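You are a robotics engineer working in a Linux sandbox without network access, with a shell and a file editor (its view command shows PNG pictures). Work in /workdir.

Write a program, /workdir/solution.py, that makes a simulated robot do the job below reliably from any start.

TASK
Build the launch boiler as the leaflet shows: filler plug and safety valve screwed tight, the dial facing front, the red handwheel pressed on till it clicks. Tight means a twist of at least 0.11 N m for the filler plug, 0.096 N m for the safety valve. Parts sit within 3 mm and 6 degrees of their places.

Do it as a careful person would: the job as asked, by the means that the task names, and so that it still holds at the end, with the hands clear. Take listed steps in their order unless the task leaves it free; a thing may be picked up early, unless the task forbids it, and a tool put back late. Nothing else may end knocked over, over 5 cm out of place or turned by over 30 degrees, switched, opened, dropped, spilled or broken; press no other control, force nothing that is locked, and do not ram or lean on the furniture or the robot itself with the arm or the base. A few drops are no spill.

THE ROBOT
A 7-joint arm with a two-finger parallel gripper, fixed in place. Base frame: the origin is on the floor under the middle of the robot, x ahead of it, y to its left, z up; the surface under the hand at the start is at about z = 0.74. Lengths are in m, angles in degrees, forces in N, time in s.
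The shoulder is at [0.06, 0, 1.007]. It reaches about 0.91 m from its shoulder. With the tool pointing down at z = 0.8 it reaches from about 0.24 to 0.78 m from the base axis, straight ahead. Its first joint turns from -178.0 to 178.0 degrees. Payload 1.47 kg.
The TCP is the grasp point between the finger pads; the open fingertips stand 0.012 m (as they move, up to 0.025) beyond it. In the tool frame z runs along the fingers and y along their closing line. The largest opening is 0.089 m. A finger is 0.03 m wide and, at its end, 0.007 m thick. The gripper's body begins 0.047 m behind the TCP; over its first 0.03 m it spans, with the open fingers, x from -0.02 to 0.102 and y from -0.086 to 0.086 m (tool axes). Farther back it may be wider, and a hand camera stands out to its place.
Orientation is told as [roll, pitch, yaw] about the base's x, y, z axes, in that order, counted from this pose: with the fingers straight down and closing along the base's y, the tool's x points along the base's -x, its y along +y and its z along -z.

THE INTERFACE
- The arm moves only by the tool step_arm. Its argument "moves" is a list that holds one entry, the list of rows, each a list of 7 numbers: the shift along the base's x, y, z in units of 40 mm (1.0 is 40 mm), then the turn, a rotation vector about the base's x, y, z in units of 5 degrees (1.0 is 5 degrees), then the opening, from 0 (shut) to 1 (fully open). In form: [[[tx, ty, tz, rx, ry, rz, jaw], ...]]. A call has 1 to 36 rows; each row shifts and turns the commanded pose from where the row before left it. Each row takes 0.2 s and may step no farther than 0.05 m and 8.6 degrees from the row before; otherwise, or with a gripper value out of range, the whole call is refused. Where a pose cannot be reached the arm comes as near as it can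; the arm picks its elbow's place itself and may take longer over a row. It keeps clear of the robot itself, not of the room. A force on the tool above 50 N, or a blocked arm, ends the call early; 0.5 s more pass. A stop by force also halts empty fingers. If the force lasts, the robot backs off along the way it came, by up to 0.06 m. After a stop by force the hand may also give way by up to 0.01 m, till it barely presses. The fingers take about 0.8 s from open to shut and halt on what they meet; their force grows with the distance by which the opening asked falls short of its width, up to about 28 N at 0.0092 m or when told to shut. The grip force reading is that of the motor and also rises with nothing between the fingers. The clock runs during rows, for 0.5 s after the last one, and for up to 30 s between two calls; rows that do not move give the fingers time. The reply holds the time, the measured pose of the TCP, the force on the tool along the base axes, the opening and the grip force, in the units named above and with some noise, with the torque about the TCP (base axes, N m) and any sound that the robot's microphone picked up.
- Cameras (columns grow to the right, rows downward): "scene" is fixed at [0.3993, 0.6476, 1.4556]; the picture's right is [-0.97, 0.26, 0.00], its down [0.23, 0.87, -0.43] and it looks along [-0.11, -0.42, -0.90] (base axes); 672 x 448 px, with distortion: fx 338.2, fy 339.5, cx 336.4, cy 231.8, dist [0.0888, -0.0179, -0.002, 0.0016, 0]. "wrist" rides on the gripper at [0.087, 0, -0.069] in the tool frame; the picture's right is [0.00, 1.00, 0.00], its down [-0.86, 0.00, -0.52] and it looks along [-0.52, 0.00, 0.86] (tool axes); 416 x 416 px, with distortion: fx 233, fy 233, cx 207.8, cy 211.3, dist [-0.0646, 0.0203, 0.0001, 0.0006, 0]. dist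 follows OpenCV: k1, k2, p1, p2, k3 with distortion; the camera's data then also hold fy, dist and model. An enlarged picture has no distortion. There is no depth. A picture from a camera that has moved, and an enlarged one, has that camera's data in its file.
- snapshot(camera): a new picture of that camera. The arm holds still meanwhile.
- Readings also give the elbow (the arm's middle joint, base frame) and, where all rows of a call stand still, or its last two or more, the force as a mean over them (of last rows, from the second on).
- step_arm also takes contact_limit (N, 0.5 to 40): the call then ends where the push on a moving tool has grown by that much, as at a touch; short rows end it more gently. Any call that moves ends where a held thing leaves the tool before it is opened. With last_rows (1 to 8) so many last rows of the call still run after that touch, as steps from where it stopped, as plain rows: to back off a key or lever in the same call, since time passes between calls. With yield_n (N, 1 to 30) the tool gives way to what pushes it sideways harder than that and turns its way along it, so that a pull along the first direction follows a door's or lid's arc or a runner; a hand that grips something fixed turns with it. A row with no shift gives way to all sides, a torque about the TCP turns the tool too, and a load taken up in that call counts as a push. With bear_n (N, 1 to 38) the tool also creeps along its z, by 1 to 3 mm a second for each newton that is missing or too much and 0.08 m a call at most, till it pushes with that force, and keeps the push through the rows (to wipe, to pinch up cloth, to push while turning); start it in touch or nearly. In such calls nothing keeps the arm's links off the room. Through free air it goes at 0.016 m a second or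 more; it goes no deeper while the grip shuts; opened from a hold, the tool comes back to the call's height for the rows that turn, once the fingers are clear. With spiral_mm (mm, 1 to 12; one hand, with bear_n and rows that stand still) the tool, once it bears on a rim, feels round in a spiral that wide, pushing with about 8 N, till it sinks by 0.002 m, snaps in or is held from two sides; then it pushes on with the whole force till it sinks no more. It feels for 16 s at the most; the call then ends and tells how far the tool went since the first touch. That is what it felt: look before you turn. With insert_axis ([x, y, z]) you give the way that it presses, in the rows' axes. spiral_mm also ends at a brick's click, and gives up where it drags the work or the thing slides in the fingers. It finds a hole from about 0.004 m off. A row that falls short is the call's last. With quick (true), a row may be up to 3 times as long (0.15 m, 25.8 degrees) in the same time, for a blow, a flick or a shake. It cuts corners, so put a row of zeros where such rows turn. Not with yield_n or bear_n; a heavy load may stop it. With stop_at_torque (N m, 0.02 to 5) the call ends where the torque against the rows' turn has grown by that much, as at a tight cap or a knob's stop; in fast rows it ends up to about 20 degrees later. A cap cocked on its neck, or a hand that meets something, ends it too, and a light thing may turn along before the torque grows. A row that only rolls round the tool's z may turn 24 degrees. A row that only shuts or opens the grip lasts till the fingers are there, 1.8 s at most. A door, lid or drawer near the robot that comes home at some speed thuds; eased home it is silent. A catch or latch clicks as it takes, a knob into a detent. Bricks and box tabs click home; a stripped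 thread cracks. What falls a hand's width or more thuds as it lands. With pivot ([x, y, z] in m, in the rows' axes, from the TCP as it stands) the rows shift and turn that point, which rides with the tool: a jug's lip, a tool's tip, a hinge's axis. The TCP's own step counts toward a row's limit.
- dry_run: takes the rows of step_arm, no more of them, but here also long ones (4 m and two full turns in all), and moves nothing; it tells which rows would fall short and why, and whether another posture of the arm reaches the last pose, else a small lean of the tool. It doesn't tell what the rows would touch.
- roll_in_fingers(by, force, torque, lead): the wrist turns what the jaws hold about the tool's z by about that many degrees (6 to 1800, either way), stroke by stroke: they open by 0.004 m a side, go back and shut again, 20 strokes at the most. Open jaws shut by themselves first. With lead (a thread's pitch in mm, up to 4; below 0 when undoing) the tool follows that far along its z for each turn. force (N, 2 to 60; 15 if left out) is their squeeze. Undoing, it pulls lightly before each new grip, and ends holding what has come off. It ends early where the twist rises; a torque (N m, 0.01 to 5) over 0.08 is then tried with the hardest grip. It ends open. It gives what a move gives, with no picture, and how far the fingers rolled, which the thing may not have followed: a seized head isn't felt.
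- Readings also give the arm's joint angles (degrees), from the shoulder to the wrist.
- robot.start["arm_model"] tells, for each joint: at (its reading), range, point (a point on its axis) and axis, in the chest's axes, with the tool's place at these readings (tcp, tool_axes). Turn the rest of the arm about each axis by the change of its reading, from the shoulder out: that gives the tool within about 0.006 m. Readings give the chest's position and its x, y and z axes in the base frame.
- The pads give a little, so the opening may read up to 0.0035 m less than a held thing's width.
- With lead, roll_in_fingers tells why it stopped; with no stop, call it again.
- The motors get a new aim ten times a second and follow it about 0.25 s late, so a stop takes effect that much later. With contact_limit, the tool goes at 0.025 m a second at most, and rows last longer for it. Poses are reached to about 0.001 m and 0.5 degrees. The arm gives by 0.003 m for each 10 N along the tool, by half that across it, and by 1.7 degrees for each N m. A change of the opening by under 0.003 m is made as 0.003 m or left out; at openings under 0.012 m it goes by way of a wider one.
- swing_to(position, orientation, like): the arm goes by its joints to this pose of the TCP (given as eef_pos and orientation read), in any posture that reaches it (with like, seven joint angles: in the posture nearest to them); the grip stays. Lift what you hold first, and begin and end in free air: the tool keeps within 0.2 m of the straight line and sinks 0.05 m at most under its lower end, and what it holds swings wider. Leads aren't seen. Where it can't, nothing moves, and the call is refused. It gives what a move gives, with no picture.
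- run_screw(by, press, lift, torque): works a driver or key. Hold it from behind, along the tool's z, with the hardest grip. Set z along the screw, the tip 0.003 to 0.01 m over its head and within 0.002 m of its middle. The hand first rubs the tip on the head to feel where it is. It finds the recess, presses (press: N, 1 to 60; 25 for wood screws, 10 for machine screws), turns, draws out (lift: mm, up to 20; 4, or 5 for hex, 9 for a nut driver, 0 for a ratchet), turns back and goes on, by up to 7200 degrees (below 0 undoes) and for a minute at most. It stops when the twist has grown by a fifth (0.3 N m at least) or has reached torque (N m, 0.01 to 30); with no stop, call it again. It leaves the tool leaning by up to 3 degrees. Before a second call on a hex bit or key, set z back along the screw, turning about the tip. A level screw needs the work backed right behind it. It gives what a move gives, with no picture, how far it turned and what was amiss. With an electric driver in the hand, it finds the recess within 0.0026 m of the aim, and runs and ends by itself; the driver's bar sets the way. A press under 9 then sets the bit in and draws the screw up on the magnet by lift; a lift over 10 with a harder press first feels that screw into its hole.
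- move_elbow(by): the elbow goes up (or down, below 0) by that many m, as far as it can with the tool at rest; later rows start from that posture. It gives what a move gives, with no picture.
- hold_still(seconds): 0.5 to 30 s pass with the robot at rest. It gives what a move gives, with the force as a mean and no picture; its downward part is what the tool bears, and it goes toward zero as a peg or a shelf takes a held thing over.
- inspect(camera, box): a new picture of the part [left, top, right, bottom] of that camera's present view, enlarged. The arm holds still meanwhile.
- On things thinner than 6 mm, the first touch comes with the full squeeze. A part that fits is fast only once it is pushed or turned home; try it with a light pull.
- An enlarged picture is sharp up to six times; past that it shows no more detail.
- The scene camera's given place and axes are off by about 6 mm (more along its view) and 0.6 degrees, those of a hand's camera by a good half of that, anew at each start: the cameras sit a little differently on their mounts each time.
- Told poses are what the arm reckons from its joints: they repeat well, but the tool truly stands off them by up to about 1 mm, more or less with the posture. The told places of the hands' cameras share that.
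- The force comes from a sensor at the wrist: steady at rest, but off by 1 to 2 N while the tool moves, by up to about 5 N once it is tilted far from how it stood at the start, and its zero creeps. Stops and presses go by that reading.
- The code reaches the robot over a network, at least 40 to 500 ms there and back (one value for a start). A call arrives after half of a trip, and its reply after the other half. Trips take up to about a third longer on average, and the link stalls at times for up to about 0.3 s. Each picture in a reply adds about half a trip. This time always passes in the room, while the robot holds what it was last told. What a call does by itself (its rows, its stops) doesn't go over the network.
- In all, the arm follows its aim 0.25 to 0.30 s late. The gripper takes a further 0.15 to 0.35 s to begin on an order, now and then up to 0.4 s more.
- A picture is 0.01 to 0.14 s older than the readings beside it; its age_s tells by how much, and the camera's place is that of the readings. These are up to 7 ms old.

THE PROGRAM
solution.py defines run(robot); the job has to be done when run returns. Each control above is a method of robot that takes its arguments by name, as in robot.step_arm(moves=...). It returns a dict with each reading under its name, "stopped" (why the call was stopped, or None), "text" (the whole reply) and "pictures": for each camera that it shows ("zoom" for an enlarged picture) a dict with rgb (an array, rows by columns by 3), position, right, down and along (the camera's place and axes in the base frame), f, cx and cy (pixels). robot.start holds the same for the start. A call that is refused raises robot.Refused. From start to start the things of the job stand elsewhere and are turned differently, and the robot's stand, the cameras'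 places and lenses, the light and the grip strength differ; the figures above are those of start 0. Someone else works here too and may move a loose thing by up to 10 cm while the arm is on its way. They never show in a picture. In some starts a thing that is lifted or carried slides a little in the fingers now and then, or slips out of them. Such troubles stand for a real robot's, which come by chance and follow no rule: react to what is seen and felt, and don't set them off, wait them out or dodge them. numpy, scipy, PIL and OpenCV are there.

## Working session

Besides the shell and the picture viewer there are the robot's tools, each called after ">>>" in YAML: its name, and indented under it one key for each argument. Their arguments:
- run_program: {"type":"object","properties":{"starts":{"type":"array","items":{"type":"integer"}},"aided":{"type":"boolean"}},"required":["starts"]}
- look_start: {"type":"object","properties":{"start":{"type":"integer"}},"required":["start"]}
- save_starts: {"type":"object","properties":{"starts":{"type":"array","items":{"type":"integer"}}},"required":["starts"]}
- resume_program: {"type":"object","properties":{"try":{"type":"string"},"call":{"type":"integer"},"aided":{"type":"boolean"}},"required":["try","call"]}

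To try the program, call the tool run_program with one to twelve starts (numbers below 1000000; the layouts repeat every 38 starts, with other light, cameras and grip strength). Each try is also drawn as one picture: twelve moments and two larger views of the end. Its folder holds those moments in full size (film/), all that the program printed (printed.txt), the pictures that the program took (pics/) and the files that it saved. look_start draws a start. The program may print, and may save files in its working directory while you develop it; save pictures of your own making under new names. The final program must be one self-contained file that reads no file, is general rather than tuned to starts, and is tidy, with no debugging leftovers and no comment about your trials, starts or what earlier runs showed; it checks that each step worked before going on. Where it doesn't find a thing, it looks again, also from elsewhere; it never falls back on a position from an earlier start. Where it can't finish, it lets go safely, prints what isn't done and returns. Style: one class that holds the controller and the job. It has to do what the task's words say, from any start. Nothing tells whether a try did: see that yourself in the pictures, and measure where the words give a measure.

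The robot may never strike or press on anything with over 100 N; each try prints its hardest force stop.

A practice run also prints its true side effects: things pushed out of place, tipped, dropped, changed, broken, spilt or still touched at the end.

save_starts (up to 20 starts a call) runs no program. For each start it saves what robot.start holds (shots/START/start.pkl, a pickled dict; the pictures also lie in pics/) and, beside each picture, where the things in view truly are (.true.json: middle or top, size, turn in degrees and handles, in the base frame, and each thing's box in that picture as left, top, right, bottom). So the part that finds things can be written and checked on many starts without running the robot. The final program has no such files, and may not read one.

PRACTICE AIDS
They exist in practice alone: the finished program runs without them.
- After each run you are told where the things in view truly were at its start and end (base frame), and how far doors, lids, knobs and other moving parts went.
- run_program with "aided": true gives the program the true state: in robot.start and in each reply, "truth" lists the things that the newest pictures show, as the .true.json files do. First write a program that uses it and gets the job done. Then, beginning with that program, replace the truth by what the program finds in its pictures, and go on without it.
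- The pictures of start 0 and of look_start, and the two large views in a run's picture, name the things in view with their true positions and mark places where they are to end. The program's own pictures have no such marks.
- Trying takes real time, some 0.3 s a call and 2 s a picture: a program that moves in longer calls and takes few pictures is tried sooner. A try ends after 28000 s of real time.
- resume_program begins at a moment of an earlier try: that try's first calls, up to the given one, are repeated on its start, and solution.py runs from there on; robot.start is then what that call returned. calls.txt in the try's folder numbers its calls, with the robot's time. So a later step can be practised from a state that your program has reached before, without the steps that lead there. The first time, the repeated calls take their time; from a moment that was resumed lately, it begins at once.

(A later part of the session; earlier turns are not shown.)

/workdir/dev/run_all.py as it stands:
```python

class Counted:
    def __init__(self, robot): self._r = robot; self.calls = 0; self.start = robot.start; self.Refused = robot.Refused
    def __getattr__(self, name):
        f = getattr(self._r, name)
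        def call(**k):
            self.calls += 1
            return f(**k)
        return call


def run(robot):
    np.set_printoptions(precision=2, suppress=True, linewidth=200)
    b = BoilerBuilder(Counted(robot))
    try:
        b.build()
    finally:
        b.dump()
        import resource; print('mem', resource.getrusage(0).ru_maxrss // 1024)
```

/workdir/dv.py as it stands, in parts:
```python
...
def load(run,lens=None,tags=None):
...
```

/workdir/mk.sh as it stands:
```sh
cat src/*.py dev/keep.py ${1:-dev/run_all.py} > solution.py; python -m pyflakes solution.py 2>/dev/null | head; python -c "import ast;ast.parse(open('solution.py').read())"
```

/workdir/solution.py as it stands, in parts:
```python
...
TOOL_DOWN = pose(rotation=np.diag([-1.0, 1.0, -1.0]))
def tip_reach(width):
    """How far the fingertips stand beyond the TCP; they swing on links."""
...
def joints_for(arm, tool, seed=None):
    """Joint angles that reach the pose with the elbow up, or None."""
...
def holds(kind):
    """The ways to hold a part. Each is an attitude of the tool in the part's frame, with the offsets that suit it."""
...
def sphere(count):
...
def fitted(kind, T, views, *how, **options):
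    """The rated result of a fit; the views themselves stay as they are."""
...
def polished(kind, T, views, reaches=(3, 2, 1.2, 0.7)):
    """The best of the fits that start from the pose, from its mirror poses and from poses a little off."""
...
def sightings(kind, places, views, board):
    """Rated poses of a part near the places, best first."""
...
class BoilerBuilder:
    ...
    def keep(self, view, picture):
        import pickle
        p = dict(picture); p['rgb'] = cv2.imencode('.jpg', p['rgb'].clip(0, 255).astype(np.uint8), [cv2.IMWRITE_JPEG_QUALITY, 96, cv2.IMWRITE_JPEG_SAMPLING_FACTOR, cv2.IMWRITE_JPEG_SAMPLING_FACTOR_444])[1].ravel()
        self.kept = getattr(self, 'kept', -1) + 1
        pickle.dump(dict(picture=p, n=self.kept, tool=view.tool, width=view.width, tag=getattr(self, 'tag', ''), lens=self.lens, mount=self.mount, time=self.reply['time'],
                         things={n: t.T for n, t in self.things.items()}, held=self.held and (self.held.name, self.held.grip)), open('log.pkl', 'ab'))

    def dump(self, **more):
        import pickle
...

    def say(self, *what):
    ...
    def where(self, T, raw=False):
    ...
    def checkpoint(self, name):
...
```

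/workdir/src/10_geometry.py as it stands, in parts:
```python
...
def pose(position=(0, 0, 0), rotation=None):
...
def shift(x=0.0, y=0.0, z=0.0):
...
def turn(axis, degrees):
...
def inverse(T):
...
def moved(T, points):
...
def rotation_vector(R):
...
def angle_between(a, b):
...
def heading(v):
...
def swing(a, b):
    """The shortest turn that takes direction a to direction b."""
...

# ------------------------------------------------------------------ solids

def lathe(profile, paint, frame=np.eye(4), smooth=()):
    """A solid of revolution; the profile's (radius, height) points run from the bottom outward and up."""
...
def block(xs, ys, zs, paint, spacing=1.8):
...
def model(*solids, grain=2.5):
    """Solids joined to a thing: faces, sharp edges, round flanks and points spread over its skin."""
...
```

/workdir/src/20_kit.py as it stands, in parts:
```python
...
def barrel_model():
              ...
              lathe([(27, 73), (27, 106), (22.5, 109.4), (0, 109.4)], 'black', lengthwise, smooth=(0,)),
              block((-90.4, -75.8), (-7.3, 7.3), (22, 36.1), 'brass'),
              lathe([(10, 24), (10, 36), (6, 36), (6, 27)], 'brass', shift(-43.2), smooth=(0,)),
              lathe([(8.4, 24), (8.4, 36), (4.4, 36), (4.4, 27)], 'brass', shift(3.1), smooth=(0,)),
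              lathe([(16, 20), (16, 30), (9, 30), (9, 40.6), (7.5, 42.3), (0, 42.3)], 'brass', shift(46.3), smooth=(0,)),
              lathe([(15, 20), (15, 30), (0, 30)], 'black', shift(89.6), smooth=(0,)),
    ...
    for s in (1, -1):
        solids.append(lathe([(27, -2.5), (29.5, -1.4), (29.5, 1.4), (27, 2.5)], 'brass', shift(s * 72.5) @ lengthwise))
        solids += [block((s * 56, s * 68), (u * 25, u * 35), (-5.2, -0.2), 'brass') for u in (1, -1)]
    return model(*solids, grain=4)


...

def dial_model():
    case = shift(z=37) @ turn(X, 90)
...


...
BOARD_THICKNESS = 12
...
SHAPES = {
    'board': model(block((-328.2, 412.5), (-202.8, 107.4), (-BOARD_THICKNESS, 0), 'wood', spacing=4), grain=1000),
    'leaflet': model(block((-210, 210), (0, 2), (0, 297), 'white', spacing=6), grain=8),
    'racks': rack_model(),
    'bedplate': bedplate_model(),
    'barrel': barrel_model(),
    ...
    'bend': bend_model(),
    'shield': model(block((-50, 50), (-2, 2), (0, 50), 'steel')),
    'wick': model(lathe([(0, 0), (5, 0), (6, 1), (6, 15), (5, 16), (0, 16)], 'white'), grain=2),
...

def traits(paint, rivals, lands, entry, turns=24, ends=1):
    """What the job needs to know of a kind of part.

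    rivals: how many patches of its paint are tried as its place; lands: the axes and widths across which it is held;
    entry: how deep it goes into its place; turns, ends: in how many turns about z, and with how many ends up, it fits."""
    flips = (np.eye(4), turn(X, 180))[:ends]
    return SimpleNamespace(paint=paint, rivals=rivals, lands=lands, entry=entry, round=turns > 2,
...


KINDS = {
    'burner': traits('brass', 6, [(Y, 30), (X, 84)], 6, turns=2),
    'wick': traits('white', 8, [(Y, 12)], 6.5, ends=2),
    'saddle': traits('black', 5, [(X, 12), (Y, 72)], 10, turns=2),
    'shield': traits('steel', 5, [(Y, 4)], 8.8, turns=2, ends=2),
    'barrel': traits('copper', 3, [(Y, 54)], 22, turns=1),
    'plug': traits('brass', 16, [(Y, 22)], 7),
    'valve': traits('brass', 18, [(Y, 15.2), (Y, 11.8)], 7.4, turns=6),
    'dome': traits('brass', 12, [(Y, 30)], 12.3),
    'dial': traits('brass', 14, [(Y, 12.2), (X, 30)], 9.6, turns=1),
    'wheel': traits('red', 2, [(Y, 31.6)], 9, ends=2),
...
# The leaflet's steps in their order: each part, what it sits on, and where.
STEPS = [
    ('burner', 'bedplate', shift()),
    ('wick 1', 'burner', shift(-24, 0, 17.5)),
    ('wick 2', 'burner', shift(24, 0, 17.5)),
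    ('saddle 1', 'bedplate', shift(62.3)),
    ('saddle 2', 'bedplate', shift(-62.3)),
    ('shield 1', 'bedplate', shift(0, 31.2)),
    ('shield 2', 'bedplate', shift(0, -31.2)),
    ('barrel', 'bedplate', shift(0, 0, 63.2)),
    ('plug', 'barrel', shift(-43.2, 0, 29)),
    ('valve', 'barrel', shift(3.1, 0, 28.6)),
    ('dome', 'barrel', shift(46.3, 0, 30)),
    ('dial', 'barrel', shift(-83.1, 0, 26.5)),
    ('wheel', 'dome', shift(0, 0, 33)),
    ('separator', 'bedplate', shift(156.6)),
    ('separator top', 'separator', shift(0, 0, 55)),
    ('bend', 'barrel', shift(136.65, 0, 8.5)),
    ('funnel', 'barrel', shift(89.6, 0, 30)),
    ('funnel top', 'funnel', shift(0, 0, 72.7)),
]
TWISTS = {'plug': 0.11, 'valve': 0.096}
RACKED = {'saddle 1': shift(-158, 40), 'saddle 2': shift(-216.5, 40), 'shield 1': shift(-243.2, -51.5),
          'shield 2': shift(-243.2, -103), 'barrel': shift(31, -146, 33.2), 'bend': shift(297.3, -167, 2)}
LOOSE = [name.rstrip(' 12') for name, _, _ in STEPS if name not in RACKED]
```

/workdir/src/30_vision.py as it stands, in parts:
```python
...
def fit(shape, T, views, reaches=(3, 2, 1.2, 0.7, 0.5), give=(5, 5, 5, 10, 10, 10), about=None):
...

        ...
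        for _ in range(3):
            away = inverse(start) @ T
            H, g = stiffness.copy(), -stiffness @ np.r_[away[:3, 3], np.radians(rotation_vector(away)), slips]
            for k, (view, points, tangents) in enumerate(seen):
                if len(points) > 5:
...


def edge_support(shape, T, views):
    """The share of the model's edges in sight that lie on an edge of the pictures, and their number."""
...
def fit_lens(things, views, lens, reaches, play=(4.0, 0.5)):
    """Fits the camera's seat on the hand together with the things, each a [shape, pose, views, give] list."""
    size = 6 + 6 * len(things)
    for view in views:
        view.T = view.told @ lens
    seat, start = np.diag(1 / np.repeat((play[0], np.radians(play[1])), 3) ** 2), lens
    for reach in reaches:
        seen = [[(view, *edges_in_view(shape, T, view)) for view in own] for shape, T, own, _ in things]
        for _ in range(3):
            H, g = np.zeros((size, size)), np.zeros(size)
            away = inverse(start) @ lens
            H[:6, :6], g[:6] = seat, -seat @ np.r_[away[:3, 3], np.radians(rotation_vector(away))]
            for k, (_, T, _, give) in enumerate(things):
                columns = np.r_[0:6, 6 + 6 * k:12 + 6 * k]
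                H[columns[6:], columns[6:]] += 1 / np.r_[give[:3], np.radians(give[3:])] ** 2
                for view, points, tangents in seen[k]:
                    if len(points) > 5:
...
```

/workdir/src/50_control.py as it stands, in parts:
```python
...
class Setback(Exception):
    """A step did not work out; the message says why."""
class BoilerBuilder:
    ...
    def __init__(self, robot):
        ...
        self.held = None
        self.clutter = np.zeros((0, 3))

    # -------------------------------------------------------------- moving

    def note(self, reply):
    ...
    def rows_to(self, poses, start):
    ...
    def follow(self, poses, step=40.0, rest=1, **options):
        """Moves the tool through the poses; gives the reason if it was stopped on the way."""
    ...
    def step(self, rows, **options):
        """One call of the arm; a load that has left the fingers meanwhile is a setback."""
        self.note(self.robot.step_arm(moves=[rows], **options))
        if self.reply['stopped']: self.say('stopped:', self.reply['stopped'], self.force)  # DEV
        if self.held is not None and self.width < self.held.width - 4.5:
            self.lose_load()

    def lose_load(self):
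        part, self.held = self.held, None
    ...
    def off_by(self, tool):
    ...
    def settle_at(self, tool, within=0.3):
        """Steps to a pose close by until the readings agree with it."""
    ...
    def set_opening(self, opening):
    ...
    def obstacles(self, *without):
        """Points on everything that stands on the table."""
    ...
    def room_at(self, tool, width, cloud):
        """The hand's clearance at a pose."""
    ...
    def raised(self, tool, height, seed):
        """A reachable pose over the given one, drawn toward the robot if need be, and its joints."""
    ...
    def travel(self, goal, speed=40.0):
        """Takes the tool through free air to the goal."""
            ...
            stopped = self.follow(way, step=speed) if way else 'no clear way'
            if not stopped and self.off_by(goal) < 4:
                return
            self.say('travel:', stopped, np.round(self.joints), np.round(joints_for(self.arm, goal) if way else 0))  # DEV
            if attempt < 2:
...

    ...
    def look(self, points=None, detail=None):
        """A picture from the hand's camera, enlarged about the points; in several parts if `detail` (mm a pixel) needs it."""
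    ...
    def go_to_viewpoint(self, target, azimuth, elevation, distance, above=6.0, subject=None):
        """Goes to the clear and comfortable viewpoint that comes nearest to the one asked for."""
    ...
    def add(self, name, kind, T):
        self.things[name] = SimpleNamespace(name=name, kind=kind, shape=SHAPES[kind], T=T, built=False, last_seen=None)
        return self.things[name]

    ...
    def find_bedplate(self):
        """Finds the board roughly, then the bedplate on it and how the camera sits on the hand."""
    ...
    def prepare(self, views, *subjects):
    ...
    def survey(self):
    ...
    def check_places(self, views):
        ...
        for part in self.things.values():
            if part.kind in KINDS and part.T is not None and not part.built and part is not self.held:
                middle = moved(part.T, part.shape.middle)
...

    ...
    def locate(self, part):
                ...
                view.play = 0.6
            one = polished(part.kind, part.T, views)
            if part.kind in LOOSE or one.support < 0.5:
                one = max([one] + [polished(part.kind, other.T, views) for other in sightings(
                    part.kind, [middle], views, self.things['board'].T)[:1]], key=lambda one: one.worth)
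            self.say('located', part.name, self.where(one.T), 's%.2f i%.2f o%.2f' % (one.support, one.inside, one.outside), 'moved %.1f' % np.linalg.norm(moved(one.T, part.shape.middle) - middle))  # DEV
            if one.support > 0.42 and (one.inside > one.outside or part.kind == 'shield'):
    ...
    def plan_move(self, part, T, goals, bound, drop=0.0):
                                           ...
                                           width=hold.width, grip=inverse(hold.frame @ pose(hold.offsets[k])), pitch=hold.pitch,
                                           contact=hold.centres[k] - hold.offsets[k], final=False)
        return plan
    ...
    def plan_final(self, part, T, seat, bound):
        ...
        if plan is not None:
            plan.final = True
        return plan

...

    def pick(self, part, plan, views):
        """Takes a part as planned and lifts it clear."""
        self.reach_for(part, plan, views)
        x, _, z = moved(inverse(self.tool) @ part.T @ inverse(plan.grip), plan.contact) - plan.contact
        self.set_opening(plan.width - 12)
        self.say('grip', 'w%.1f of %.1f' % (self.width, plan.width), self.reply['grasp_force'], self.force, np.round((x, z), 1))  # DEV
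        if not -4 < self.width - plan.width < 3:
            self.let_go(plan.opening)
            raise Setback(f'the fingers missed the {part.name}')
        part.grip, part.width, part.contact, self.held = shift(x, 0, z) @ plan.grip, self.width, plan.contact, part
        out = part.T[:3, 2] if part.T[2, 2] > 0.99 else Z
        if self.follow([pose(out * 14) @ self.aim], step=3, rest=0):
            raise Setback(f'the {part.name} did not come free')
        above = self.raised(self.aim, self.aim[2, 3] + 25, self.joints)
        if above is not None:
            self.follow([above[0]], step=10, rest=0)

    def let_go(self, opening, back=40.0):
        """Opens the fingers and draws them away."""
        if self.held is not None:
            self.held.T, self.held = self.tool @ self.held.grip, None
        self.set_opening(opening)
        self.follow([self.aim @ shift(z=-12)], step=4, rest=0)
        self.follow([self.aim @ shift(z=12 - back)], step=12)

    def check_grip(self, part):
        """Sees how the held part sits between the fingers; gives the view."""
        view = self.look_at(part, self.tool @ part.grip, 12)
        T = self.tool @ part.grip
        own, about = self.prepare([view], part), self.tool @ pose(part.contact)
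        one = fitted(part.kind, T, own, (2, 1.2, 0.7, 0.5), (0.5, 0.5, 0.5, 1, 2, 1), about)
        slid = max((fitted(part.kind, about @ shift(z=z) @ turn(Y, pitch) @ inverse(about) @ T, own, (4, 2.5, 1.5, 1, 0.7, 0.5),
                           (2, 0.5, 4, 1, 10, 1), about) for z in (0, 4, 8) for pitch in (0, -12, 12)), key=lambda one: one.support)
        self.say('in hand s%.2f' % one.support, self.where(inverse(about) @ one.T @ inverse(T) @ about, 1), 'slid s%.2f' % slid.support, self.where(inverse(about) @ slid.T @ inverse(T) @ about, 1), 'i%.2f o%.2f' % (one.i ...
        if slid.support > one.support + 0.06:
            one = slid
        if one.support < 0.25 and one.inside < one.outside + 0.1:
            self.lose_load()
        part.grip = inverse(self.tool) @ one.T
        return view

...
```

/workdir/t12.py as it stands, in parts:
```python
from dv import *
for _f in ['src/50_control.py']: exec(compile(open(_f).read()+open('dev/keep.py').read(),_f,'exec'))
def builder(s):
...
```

View /workdir/v/a.png

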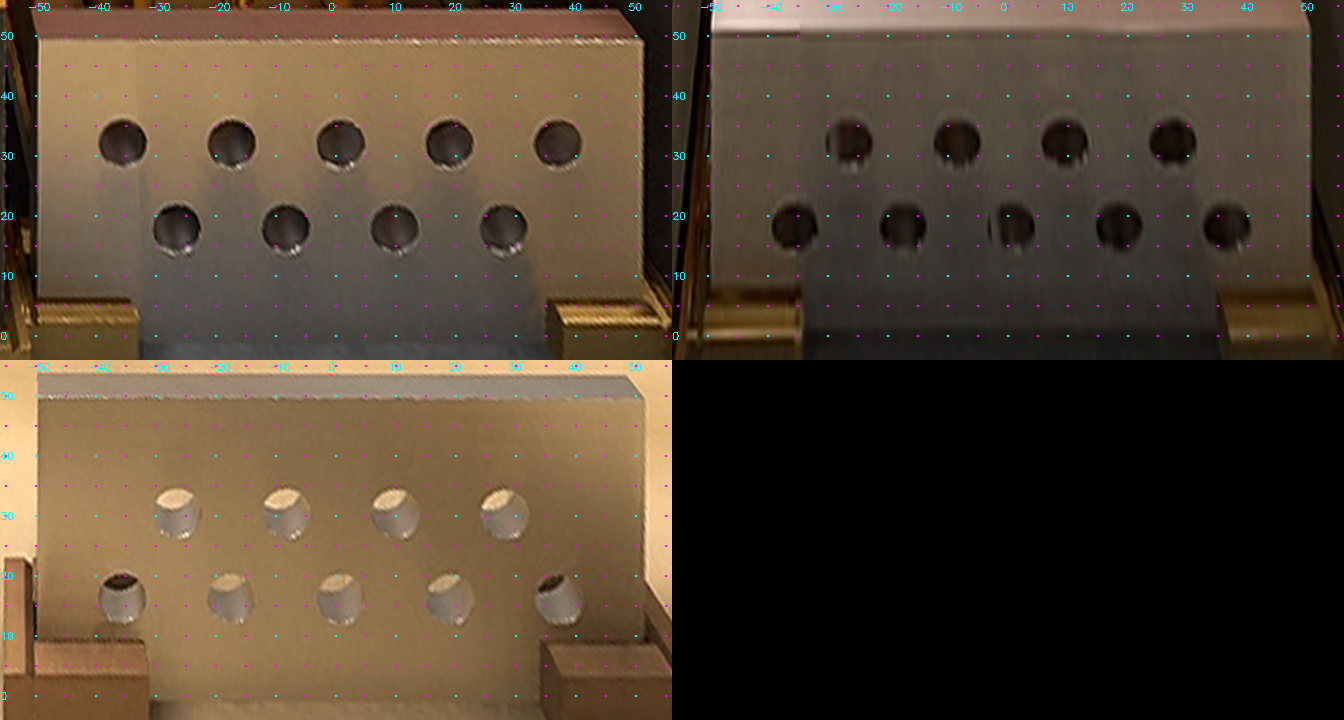

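```bash
cd /workdir && python - <<'E'
import re
s=open('src/20_kit.py').read()
def rep(a,b):
    global s
    assert s.count(a)==1,(a,s.count(a))
    s=s.replace(a,b)
rep("block((-90.4, -75.8), (-7.3, 7.3), (22, 36.1), 'brass')","block((-89.8, -75.2), (-7.3, 7.3), (22, 36.1), 'brass')")
rep("'brass', shift(-43.2), smooth","'brass', shift(-42.7), smooth")
rep("'brass', shift(3.1), smooth","'brass', shift(3.5), smooth")
rep("'brass', shift(46.3), smooth","'brass', shift(46.5), smooth")
rep("shift(s * 72.5) @ lengthwise","shift(s * 72.6) @ lengthwise")
rep("(-5.2, -0.2), 'brass')","(-5.4, -0.6), 'brass')")
rep("""def dial_model():""","""def shield_model():
    holes = [lathe([(4, 2), (4, -2)], 'steel', shift(x, 0, 32 if x % 18 else 18) @ turn(X, 90)) for x in range(-36, 37, 9)]
    return model(block((-50, 50), (-2, 2), (0, 50), 'steel'), *holes)


def dial_model():""")
rep("'shield': model(block((-50, 50), (-2, 2), (0, 50), 'steel')),","'shield': shield_model(),")
rep("}\n\n\n\n\ndef traits","}\n\n\ndef traits")
rep("[(Y, 4)], 8.8, turns=2, ends=2)","[(Y, 4)], 8.4, turns=2)")
rep("'plug': traits('brass', 16, [(Y, 22)], 7)","'plug': traits('brass', 16, [(Y, 22)], 3.8)")
rep("[(Y, 15.2), (Y, 11.8)], 7.4, turns=6)","[(Y, 15.2), (Y, 11.8)], 3.8, turns=6)")
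rep("[(Y, 12)], 6.5, ends=2)","[(Y, 12)], 6, ends=2)")
rep("[(Y, 12.2), (X, 30)], 9.6, turns=1)","[(Y, 12.2), (X, 30)], 9, turns=1)")
a=s.index("STEPS = ["); b=s.index("TWISTS =")
s=s[:a]+"""STEPS = [
    ('burner', 'bedplate', shift(0, 0, 0.2)),
    ('wick 1', 'burner', shift(-24, 0, 18.2)),
    ('wick 2', 'burner', shift(24, 0, 18.2)),
    ('saddle 1', 'bedplate', shift(62.2, 0, 0.3)),
    ('saddle 2', 'bedplate', shift(-62.2, 0, 0.3)),
    ('shield 1', 'bedplate', shift(0, 31.1, 0.3)),
    ('shield 2', 'bedplate', shift(0, -31.1, 0.3)),
    ('barrel', 'bedplate', shift(0, 0, 63.7)),
    ('plug', 'barrel', shift(-42.7, 0, 29.4)),
    ('valve', 'barrel', shift(3.5, 0, 29.3)),
    ('dome', 'barrel', shift(46.5, 0, 30.2)),
    ('dial', 'barrel', shift(-82.5, 0, 27.3)),
    ('wheel', 'dome', shift(0, 0, 33)),
    ('separator', 'bedplate', shift(156.6, 0, 0.4)),
    ('separator top', 'separator', shift(0, 0, 55.2)),
    ('bend', 'barrel', shift(136.65, 0, 8.3)),
    ('funnel', 'barrel', shift(89.6, 0, 30)),
    ('funnel top', 'funnel', shift(0, 0, 72.8)),
]
# How far (mm along x, y, z; degrees about them) a built part may be from where it is thought to be.
PLAY = {'bedplate': (1e-3,) * 6, 'barrel': (1.5, 0.2, 0.1, 0.1, 0.02, 0.1), 'burner': (0.5, 0.5, 0.02, 0.02, 0.02, 0.5)}
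SNUG = (0.2, 0.2, 0.02, 0.1, 0.1, 0.1)
THREAD = 2.9
"""+s[b:]
open('src/20_kit.py','w').write(s)

s=open('src/30_vision.py').read()
rep("""    seat, start = np.diag(1 / np.repeat((play[0], np.radians(play[1])), 3) ** 2), lens
""","""    gives = np.array([np.repeat(play, 3)] + [thing[3] for thing in things], float) * np.repeat((1, np.pi / 180), 3)
    starts = [lens] + [thing[1] for thing in things]
""")
rep("""            H, g = np.zeros((size, size)), np.zeros(size)
            away = inverse(start) @ lens
            H[:6, :6], g[:6] = seat, -seat @ np.r_[away[:3, 3], np.radians(rotation_vector(away))]
            for k, (_, T, _, give) in enumerate(things):
                columns = np.r_[0:6, 6 + 6 * k:12 + 6 * k]
                H[columns[6:], columns[6:]] += 1 / np.r_[give[:3], np.radians(give[3:])] ** 2
""","""            H = np.diag(gives.ravel() ** -2)
            g = -H @ np.concatenate([departure(start, T) for start, T in zip(starts, [lens] + [thing[1] for thing in things])])
            for k, (_, T, _, _) in enumerate(things):
                columns = np.r_[0:6, 6 + 6 * k:12 + 6 * k]
""")
rep("    size = 6 + 6 * len(things)\n","")
rep("""            away = inverse(start) @ T
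            H, g = stiffness.copy(), -stiffness @ np.r_[away[:3, 3], np.radians(rotation_vector(away)), slips]
""","""            H, g = stiffness.copy(), -stiffness @ np.r_[departure(start, T), slips]
""")
open('src/30_vision.py','w').write(s)
s=open('src/10_geometry.py').read()
rep("""# ------------------------------------------------------------------ solids""","""def departure(start, T):
    \"\"\"The step that nudges the start to T.\"\"\"
    away = inverse(start) @ T
    return np.r_[away[:3, 3], np.radians(rotation_vector(away))]


# ------------------------------------------------------------------ solids""")
open('src/10_geometry.py','w').write(s)

s=open('src/50_control.py').read()
rep("""        self.clutter = np.zeros((0, 3))

    # -------------------------------------------------------------- moving""","""        self.clutter = np.zeros((0, 3))
        self.clicked = False

    # -------------------------------------------------------------- moving""")
rep("""        if self.held is not None and self.width < self.held.width - 4.5:
            self.lose_load()
""","""        self.clicked |= any(sound in self.reply['text'].partition('heard:')[2] for sound in ('snap', 'click'))
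        if self.held is not None and (self.width < self.opening + 1.5 or 'left the tool' in (self.reply['stopped'] or '')):
            self.lose_load()
""")
rep("""        self.note(self.robot.step_arm(moves=[rows], **options))
""","""        try:
            self.note(self.robot.step_arm(moves=[rows], **options))
        except self.robot.Refused as refusal:
            raise Setback(f'the arm refused a move: {refusal}')
        if 'heard' in self.reply['text']: self.say('heard', self.reply['text'].partition('heard:')[2])  # DEV
""")
rep("""            if not stopped and self.off_by(goal) < 4:
                return
            self.say('travel:', stopped, np.round(self.joints),""","""            if not stopped and 2.5 < self.off_by(goal) < 15:
                self.say('travel off', self.off_by(goal), np.round(self.joints))  # DEV
                stopped = self.follow([goal], rest=3)
            if not stopped and self.off_by(goal) < 4:
                return
            self.say('travel:', stopped, self.off_by(goal), np.round(self.joints),""")
rep("""shape=SHAPES[kind], T=T, built=False, last_seen=None)""","""shape=SHAPES[kind], T=T, host=None, last_seen=None)""")
rep("if part.kind in KINDS and part.T is not None and not part.built and part is not self.held:","if part.kind in KINDS and part.T is not None and part.host is None and part is not self.held:")
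rep("""            one = polished(part.kind, part.T, views)
            if part.kind in LOOSE or one.support < 0.5:
                one = max([one] + [polished(part.kind, other.T, views) for other in sightings(
                    part.kind, [middle], views, self.things['board'].T)[:1]], key=lambda one: one.worth)
""","""            one = fitted(part.kind, part.T, views, (4, 3, 2, 1.2, 0.7))
            if part.kind in LOOSE or one.support < 0.6:
                rivals = [one] + sightings(part.kind, [middle], views, self.things['board'].T)[:1]
                one = max((polished(part.kind, rival.T, views) for rival in rivals), key=lambda one: one.worth)
""")
a=s.index("    def pick(self"); 
s=s[:a]+'''    def pick(self, part, plan, views):
        """Takes a part as planned and lifts it clear."""
        self.reach_for(part, plan, views)
        x, _, z = moved(inverse(self.tool) @ part.T @ inverse(plan.grip), plan.contact) - plan.contact
        self.set_opening(plan.width - 12)
        self.say('grip', 'w%.1f of %.1f' % (self.width, plan.width), self.reply['grasp_force'], self.force, np.round((x, z), 1))  # DEV
        if not -min(4, plan.width / 2) < self.width - plan.width < 3:
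            self.let_go(plan.opening)
            raise Setback(f'the fingers missed the {part.name}')
        part.grip, part.contact, part.room, self.held = shift(x, 0, z) @ plan.grip, plan.contact, plan.opening, part
        out = part.T[:3, 2] if part.T[2, 2] > 0.99 else Z
        if self.follow([pose(out * 14) @ self.aim], step=3, rest=0, contact_limit=18):
            self.let_go(plan.opening)
            raise Setback(f'the {part.name} did not come free')
        above = self.raised(self.aim, self.aim[2, 3] + 25, self.joints)
        if above is not None:
            self.follow([above[0]], step=10, rest=0)

    def let_go(self, opening):
        """Opens the fingers and draws them away."""
        if self.held is not None:
            self.held.T, self.held = self.tool @ self.held.grip, None
        self.set_opening(opening)
        self.follow([self.aim @ shift(z=-12)], step=4, rest=0)
        self.follow([self.aim @ shift(z=-28)], step=12)

    def check_grip(self, part):
        """Sees how the held part sits between the fingers, where it may have slid; gives the view."""
        view = self.look_at(part, self.tool @ part.grip, 12)
        T, own = self.tool @ part.grip, self.prepare([view], part)
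        about = self.tool @ pose(part.contact) @ turn(Y, heading(-self.tool[2, [2, 0]]))

        def merit(one):
            slide = departure(about, one.T @ inverse(T) @ about)
            return one.support - 0.008 * np.linalg.norm(slide[:3]) - 0.004 * np.degrees(np.linalg.norm(slide[3:]))

        one = fitted(part.kind, T, own, (2, 1.2, 0.7, 0.5), (0.3, 0.5, 0.3, 1, 1, 1), about)
        slid = max((fitted(part.kind, about @ shift(z=z) @ turn(Y, pitch) @ inverse(about) @ T, own, (4, 2.5, 1.5, 1, 0.7, 0.5),
                           (1, 0.5, 4, 1, 10, 1), about) for z in (0, 4, 8) for pitch in (0, -12, 12)), key=merit)
        self.say('in hand s%.2f' % one.support, self.where(inverse(about) @ one.T @ inverse(T) @ about, 1), 'slid s%.2f' % slid.support, self.where(inverse(about) @ slid.T @ inverse(T) @ about, 1), 'i%.2f o%.2f' % (one.inside, one.outside), 'SLID' * int(merit(slid) > merit(one) + 0.06))  # DEV
        if merit(slid) > merit(one) + 0.06:
            one = slid
        if one.support < 0.3:
            raise Setback(f'the {part.name} has turned in the fingers')
        part.grip = inverse(self.tool) @ one.T
        return view

    def carry_along(self, thing, T):
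        """Gives a thing a new pose, and takes along what is built on it."""
        change, thing.T = T @ inverse(thing.T), T
        for other in self.things.values():
            if other.host == thing.name:
                self.carry_along(other, change @ other.T)

    def sight_assembly(self, views, *subjects):
        """Fits what is built to the views, so that its poses are as the arm finds them from here; tells whether it was seen."""
        bedplate, barrel = self.things['bedplate'], self.things['barrel']
        built = list({thing.name: thing for thing in (bedplate, barrel, *subjects) if thing is bedplate or thing.host}.values())
        things = [[thing.shape, thing.T, self.prepare(views, thing), PLAY.get(thing.kind, SNUG)] for thing in built]
        lens = fit_lens(things, [view for thing in things for view in thing[2]], self.lens, (4, 2.5, 1.5, 1, 0.7, 0.5), (1.0, 0.1))
        supports, counts = np.transpose([edge_support(*thing[:3]) for thing in things])
        change = views[0].told @ self.lens @ inverse(views[0].told @ lens)
        middle = subjects[0].T[:3, 3]
        change = pose(moved(change, middle)) @ turn(Z, rotation_vector(change)[2]) @ pose(-middle)
        self.say('assembly', (moved(change, middle) - middle).round(1), 'yaw %.2f' % rotation_vector(change)[2], *['%s %s s%.2f n%d' % (b.name, (departure(b.T, t[1])[:3]).round(1), s, n) for b, t, s, n in zip(built, things, supports, counts)])  # DEV
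        if counts.sum() < 100 or supports @ counts < 0.4 * counts.sum():
            return False
        for thing, (_, T, _, _) in zip(built, things):
            self.carry_along(thing, change @ T)
        return True

    def look_over(self, point, *subjects, azimuth=50):
        """Looks at the assembly round a point from a free place; gives the view."""
        self.go_to_viewpoint(point, heading(point) + azimuth, 55, 230)
        view = self.look(point + 110 * sphere(20) * (1, 1, 0.3), 0.4)
        if not self.sight_assembly([view], *subjects):
            raise Setback('the boiler is not where it was')
        return view

    def hosts(self, part):
        """What a part sits on."""
        return [self.things[name] for name in (HOSTS[part.name], 'separator top')[:1 + (part.kind == 'bend')]]

    def seat(self, part):
        """The pose in which a part is set in: the bend spans two unions, and a screw stands on its thread."""
        hosts = self.hosts(part)
        T = hosts[0].T @ SEATS[part.name]
        if part.kind == 'bend':
            near, far = moved(T, (-20, 0, 0)), moved(hosts[1].T, (0, 0, 17))
            return pose((*(near + far)[:2] / 2, T[2, 3])) @ turn(Z, heading(far - near))
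        return T @ shift(z=THREAD * (part.kind in TWISTS))

    def hover(self, part, plan, spin):
        """Brings the held part just over its seat and aims by sight; gives the seat."""
        above = shift(z=KINDS[part.kind].entry + 12)
        for attempt in range(3):
            tool = above @ self.seat(part) @ spin @ inverse(part.grip)
            if attempt and self.off_by(tool) < 3:
                break
            self.travel(tool, 25)
            views = [self.check_grip(part), self.look(self.seat(part)[:3, 3] + 130 * sphere(20) * (1, 1, 0.3))]
            if not self.sight_assembly(views, *self.hosts(part)) and part.kind != 'barrel':
                raise Setback(f'the seat of the {part.name} is not in sight')
        goal = self.seat(part) @ spin
        if self.room_at(goal @ inverse(part.grip), plan.release, self.obstacles()) < -0.5:
            raise Setback(f'the {part.name} has slid too far in the fingers')
        self.settle_at(above @ goal @ inverse(part.grip), 0.6)
        return goal

    def height_over(self, goal):
        return (self.tool @ self.held.grip - goal)[2, 3]

    def lower(self, goal, entry, push=5.0):
        """Lowers the held part toward its goal, giving way to what it touches, until it bears; tells whether it is down."""
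        stalls, last = 0, np.inf
        for _ in range(28):
            force, away = self.force - self.unloaded, (self.tool @ self.held.grip - goal)[:3, 3]
            bearing = force[2] > 0.55 * push
            stalls, last = (stalls + 1) * (bearing and away[2] > last - 0.25), away[2]
            self.trail.append('%.1f,%.1f,%.1f:%.1f,%.1f,%.1f' % (*away, *force))  # DEV
            if away[2] < -4 or stalls > 3 or bearing and away[2] < 1.3:
                break
            free = np.linalg.norm(force) < 1 and away[2] > entry - 1
            aside = -away[:2].clip(-1.5, 1.5) if free else (force[:2] / 4).clip(-0.6, 0.6)
            down = np.clip((push - force[2]) / 2.2, -1, 2) + free * (away[2] > entry + 4)
            self.follow([shift(*aside, -down) @ self.aim], step=1.6, rest=2)
        self.say('lower', *self.trail); self.trail.clear()  # DEV
        return -4 <= self.height_over(goal) < 1.8

    def bear_down(self, force, rows=8, **options):
        self.step(self.rows_to([self.aim] * rows, self.aim), bear_n=force, insert_axis=[0, 0, -1], **options)

    def ease(self):
        """Takes the load off the held part."""
        force = self.force - self.unloaded
        if np.linalg.norm(force) > 1.5:
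            self.follow([pose((force - Z * min(1.0, force[2])) / (6, 6, 3)) @ self.aim], step=1.6, rest=2)

    def set_in(self, part, plan):
        """Takes the held part to its seat and works it in."""
        entry, spin = KINDS[part.kind].entry, plan.spin
        for attempt in range(4):
            goal = self.hover(part, plan, spin)
            self.follow([self.aim], rest=2)
            self.unloaded, self.clicked = self.force, False
            down = self.lower(goal, entry)
            if not down and attempt > 1 and self.height_over(goal) > 0:
                self.bear_down(8, 3, spiral_mm=3)
                self.say('spiral', self.height_over(goal))  # DEV
                down = self.lower(goal, entry)
            if part.kind == 'wheel' and self.height_over(goal) < entry - 2:
                down = self.press_home(goal)
            self.say('seated' if down else 'STUCK', self.where(inverse(goal) @ self.tool @ part.grip, 1), self.force - self.unloaded)  # DEV
            self.ease()
            if down or attempt and self.height_over(goal) < entry - 4:
                self.let_go(plan.release)
                part.T = goal
                return
            self.follow([shift(z=entry + 12 - self.height_over(goal)) @ self.tool], step=3)
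        raise Setback(f'the {part.name} did not go in')

    def press_home(self, goal):
        """Presses the held part down, harder each time, until it clicks."""
        for force in (12, 18, 25, 33):
            if not self.clicked:
                self.bear_down(force)
                self.say('press', force, self.height_over(goal), self.force - self.unloaded, self.clicked)  # DEV
        return self.clicked

    def set_down(self, part, plan):
        """Puts the held part on the board."""
        self.travel(shift(z=25) @ plan.goal @ inverse(part.grip), 25)
        self.check_grip(part)
        tool = plan.goal @ inverse(part.grip)
        if not self.follow([shift(z=5) @ tool], step=4, contact_limit=3):
            self.follow([shift(z=-1) @ tool], step=0.8, contact_limit=2)
        self.say('down', self.where(inverse(tool) @ self.tool, 1))  # DEV
        self.let_go(plan.release)
        attitude = pose(rotation=part.T[:3, :3])
        if part.T[2, 2] > 0.9:
            attitude = swing(part.T[:3, 2], Z) @ attitude
        part.T = self.resting(part, (*moved(part.T, part.shape.middle)[:2], self.table + BOARD_THICKNESS), attitude)

    def put_back(self):
        """Returns the held part to where it was taken from."""
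        part = self.held
        self.travel(shift(z=30) @ part.T @ inverse(part.grip), 25)
        self.follow([self.aim], rest=2)
        self.unloaded = self.force
        self.lower(part.T, 9, 3.0)
        self.ease()
        self.let_go(part.room)

    def sits(self, part, T, view, give=(1, 1, 1, 2, 2, 2)):
        """How far from the pose, in mm and degrees, the view shows a part to be; None if it doesn't show it there."""
        one = fitted(part.kind, T, self.prepare([view], part), (3, 2, 1.2, 0.7, 0.5), give)
        support, count = edge_support(part.shape, one.T, one.views)
        self.say('sits', self.where(inverse(T) @ one.T, 1), 's%.2f n%d' % (support, count))  # DEV
        away = departure(T, one.T)
        return (away[:3], np.degrees(away[3:])) if support > 0.45 and count > 20 else None

    def check_seat(self, part, place):
        """Makes sure by sight that a part is at its place, which is given in its host's frame."""
        host = self.hosts(part)[0]
        for azimuth in (None, 50, -50):
            if azimuth is None:
                view = self.look_at(part, host.T @ place)
            else:
                view = self.look_over(moved(host.T @ place, part.shape.middle), host, azimuth=azimuth)
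            away = self.sits(part, host.T @ place, view, (0.3, 0.3, 1, 1, 1, 1) if part.kind != 'barrel' else (2, 0.3, 1, 1, 1, 1))
            if away and np.linalg.norm(away[0]) < 2.3 and np.linalg.norm(away[1][:2 if KINDS[part.kind].round else 3]) < 4:
                return True
        return False

    def tighten(self, part):
        """Screws a part that stands in its bush down until it takes more than the twist that is asked for."""
        width, tip = {'plug': (22, 11), 'valve': (15.2, 9)}[part.kind]
        tools = [part.T @ turn(Z, angle) @ shift(z=tip + tip_reach(width)) @ TOOL_DOWN for angle in range(0, 360, 60)]
        postures = [(joints_for(self.arm, tool), tool) for tool in tools]
        tool = min((one for one in postures if one[0] is not None), key=lambda one: abs(one[0][6] + 60))[1]
        self.set_opening(width + 10)
        self.travel(shift(z=40) @ tool)
        self.sight_assembly([self.look(part.T[:3, 3] + 130 * sphere(20) * (1, 1, 0.3))], self.things['barrel'])
        tool = pose(self.seat(part)[:3, 3] - part.T[:3, 3]) @ tool
        self.follow([shift(z=4) @ tool], step=4, contact_limit=4)
        self.settle_at(tool)
        tight, rolled = False, 0
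        for _ in range(4):
            self.note(self.robot.roll_in_fingers(by=1800, torque=1.35 * TWISTS[part.kind], lead=1.0))
            self.say('roll', self.where(inverse(tool) @ self.tool, 1), self.joints[6], self.reply['stopped'], self.reply.get('fingers rolled'), self.reply['text'].partition('heard')[2])  # DEV
            tight = 'torque asked' in (self.reply['stopped'] or '')
            if tight:
                break
        self.extra_roll(part)  # DEV
        self.let_go(width + 10)
        return tight

    def install(self, part):
        """Gets one part into its place, trying again after setbacks."""
        host = self.hosts(part)[0]
        for _ in range(10):
            try:
                self.tag = part.name  # DEV
                if self.held is not None:
                    self.put_back()
                views = self.locate(part)
                plan = self.plan(part, self.seat(part))
                self.say('plan', part.name, 'via' if plan.spin is None else 'final', 'cost %.1f pitch %.0f w%.0f open %.0f/%.0f' % (plan.cost, plan.pitch, plan.width, plan.opening, plan.release), 'tip', moved(inverse(plan.grip), Z * tip_reach(plan.width)).round(1), 'lean %.0f %.0f' % tuple(angle_between((T @ inverse(plan.grip))[:3, 2], -Z) for T in (plan.start, plan.goal)))  # DEV
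                self.pick(part, plan, views)
                if plan.spin is None:
                    self.set_down(part, plan)
                    continue
                self.set_in(part, plan)
                if self.check_seat(part, inverse(host.T) @ part.T):
                    part.T, part.host = self.seat(part) @ plan.spin, host.name
                    break
                raise Setback(f'the {part.name} does not sit in its place')
            except Setback as setback:
                print(setback)
        else:
            raise Setback(f'the {part.name} could not be put in its place')
        if part.kind in TWISTS:
            tight = self.tighten(part)
            part.T = part.T @ shift(z=-THREAD)
            self.say('tight', tight, self.sits(part, part.T, self.look_at(part, part.T), (0.3, 0.3, 2, 1, 1, 30)) is not None)  # DEV

    def build(self):
        self.tag = 'cal'  # DEV
        self.find_bedplate()
        self.tag = 'sweep'  # DEV
        self.survey()
        for name, _, _ in STEPS:
            self.install(self.things[name])
            self.checkpoint(name)  # DEV
'''
rep("contact=hold.centres[k] - hold.offsets[k], final=False)","contact=hold.centres[k] - hold.offsets[k], spin=None)")
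rep("            plan.final = True\n","            plan.spin = inverse(seat) @ plan.goal\n")
rep("        self.clicked = False\n\n    # ---","        self.clicked = False\n        self.unloaded = np.zeros(3)\n        self.trail = []  # DEV\n\n    # ---")
open('src/50_control.py','w').write(s)
s=open('src/20_kit.py').read()
rep("# How far (mm along","HOSTS = {name: host for name, host, _ in STEPS}\nSEATS = {name: seat for name, _, seat in STEPS}\n# How far (mm along")
open('src/20_kit.py','w').write(s)
s=open('dev/keep.py').read()
rep("""    def dump(self""","""    def extra_roll(self, part):
        if getattr(self, 'strip', False) and part.kind == 'plug':
            for t in (0.15, 0.2, 0.25, 0.3, 0.4):
                self.note(self.robot.roll_in_fingers(by=200, torque=t, lead=1.0))
                self.say('EXTRA', t, self.reply['stopped'], self.reply.get('fingers rolled'), self.reply['ft_torque'], self.reply['text'].partition('heard')[2])

    def dump(self""")
rep("things={n: t.T for n, t in self.things.items()}, held=","truth=picture.get('truth'), things={n: t.T for n, t in self.things.items()}, held=")
rep("        import pickle\n        p = dict(picture);","        import pickle\n        picture = dict(picture, truth=self.robot.truth)\n        p = dict(picture);")
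open('dev/keep.py','w').write(s)
s=open('dev/run_all.py').read()
rep("            return f(**k)\n","            r = f(**k)\n            if 'truth' in r: self.truth = r['truth']\n            return r\n")
rep("self.calls = 0;","self.calls = 0; self.truth = None;")
rep("    try:\n","    b.strip = abs(robot.start['eef_pos'][0] - STRIP) < 2e-4\n    try:\n")
s="\nSTRIP = 9\n"+s
open('dev/run_all.py','w').write(s)
E
python - <<'E'
import pickle
for s in (23,25,33): print(s,pickle.load(open('/workdir/shots/%d/start.pkl'%s,'rb'))['eef_pos'])
E
sh mk.sh; python -c "
exec(open('solution.py').read())
import time;t=time.time();print(len(holds('shield')),time.time()-t)"
```

```text
23 [0.4592, 0.0584, 1.0654]
25 [-0.0329, 0.5155, 1.0304]
33 [0.4515, -0.0294, 1.0157]
96 0.35718297958374023
```

```bash
cd /workdir && python - <<'E'
s=open('src/50_control.py').read()
def rep(a,b):
    global s
    assert s.count(a)==1,(a,s.count(a))
    s=s.replace(a,b)
a=s.index("        tools = [part.T @ turn(Z, angle)"); b=s.index("        self.follow([shift(z=4) @ tool], step=4, contact_limit=4)")
s=s[:a]+"""        grips = [turn(Z, angle) @ shift(z=tip + tip_reach(width)) @ TOOL_DOWN for angle in range(0, 360, 60)]
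        postures = [(joints_for(self.arm, part.T @ grip), grip) for grip in grips]
        grip = min(postures, key=lambda one: np.inf if one[0] is None else abs(one[0][6] + 60))[1]
        self.set_opening(width + 10)
        self.travel(shift(z=40) @ part.T @ grip)
        self.sight_assembly([self.look(part.T[:3, 3] + 130 * sphere(20) * (1, 1, 0.3))], self.things['barrel'])
        tool = part.T @ grip
"""+s[b:]
open('src/50_control.py','w').write(s)
E
sed -i 's/^STRIP = 9/STRIP = 0.4515/' dev/run_all.py; sh mk.sh
```

```text
(no output)
```

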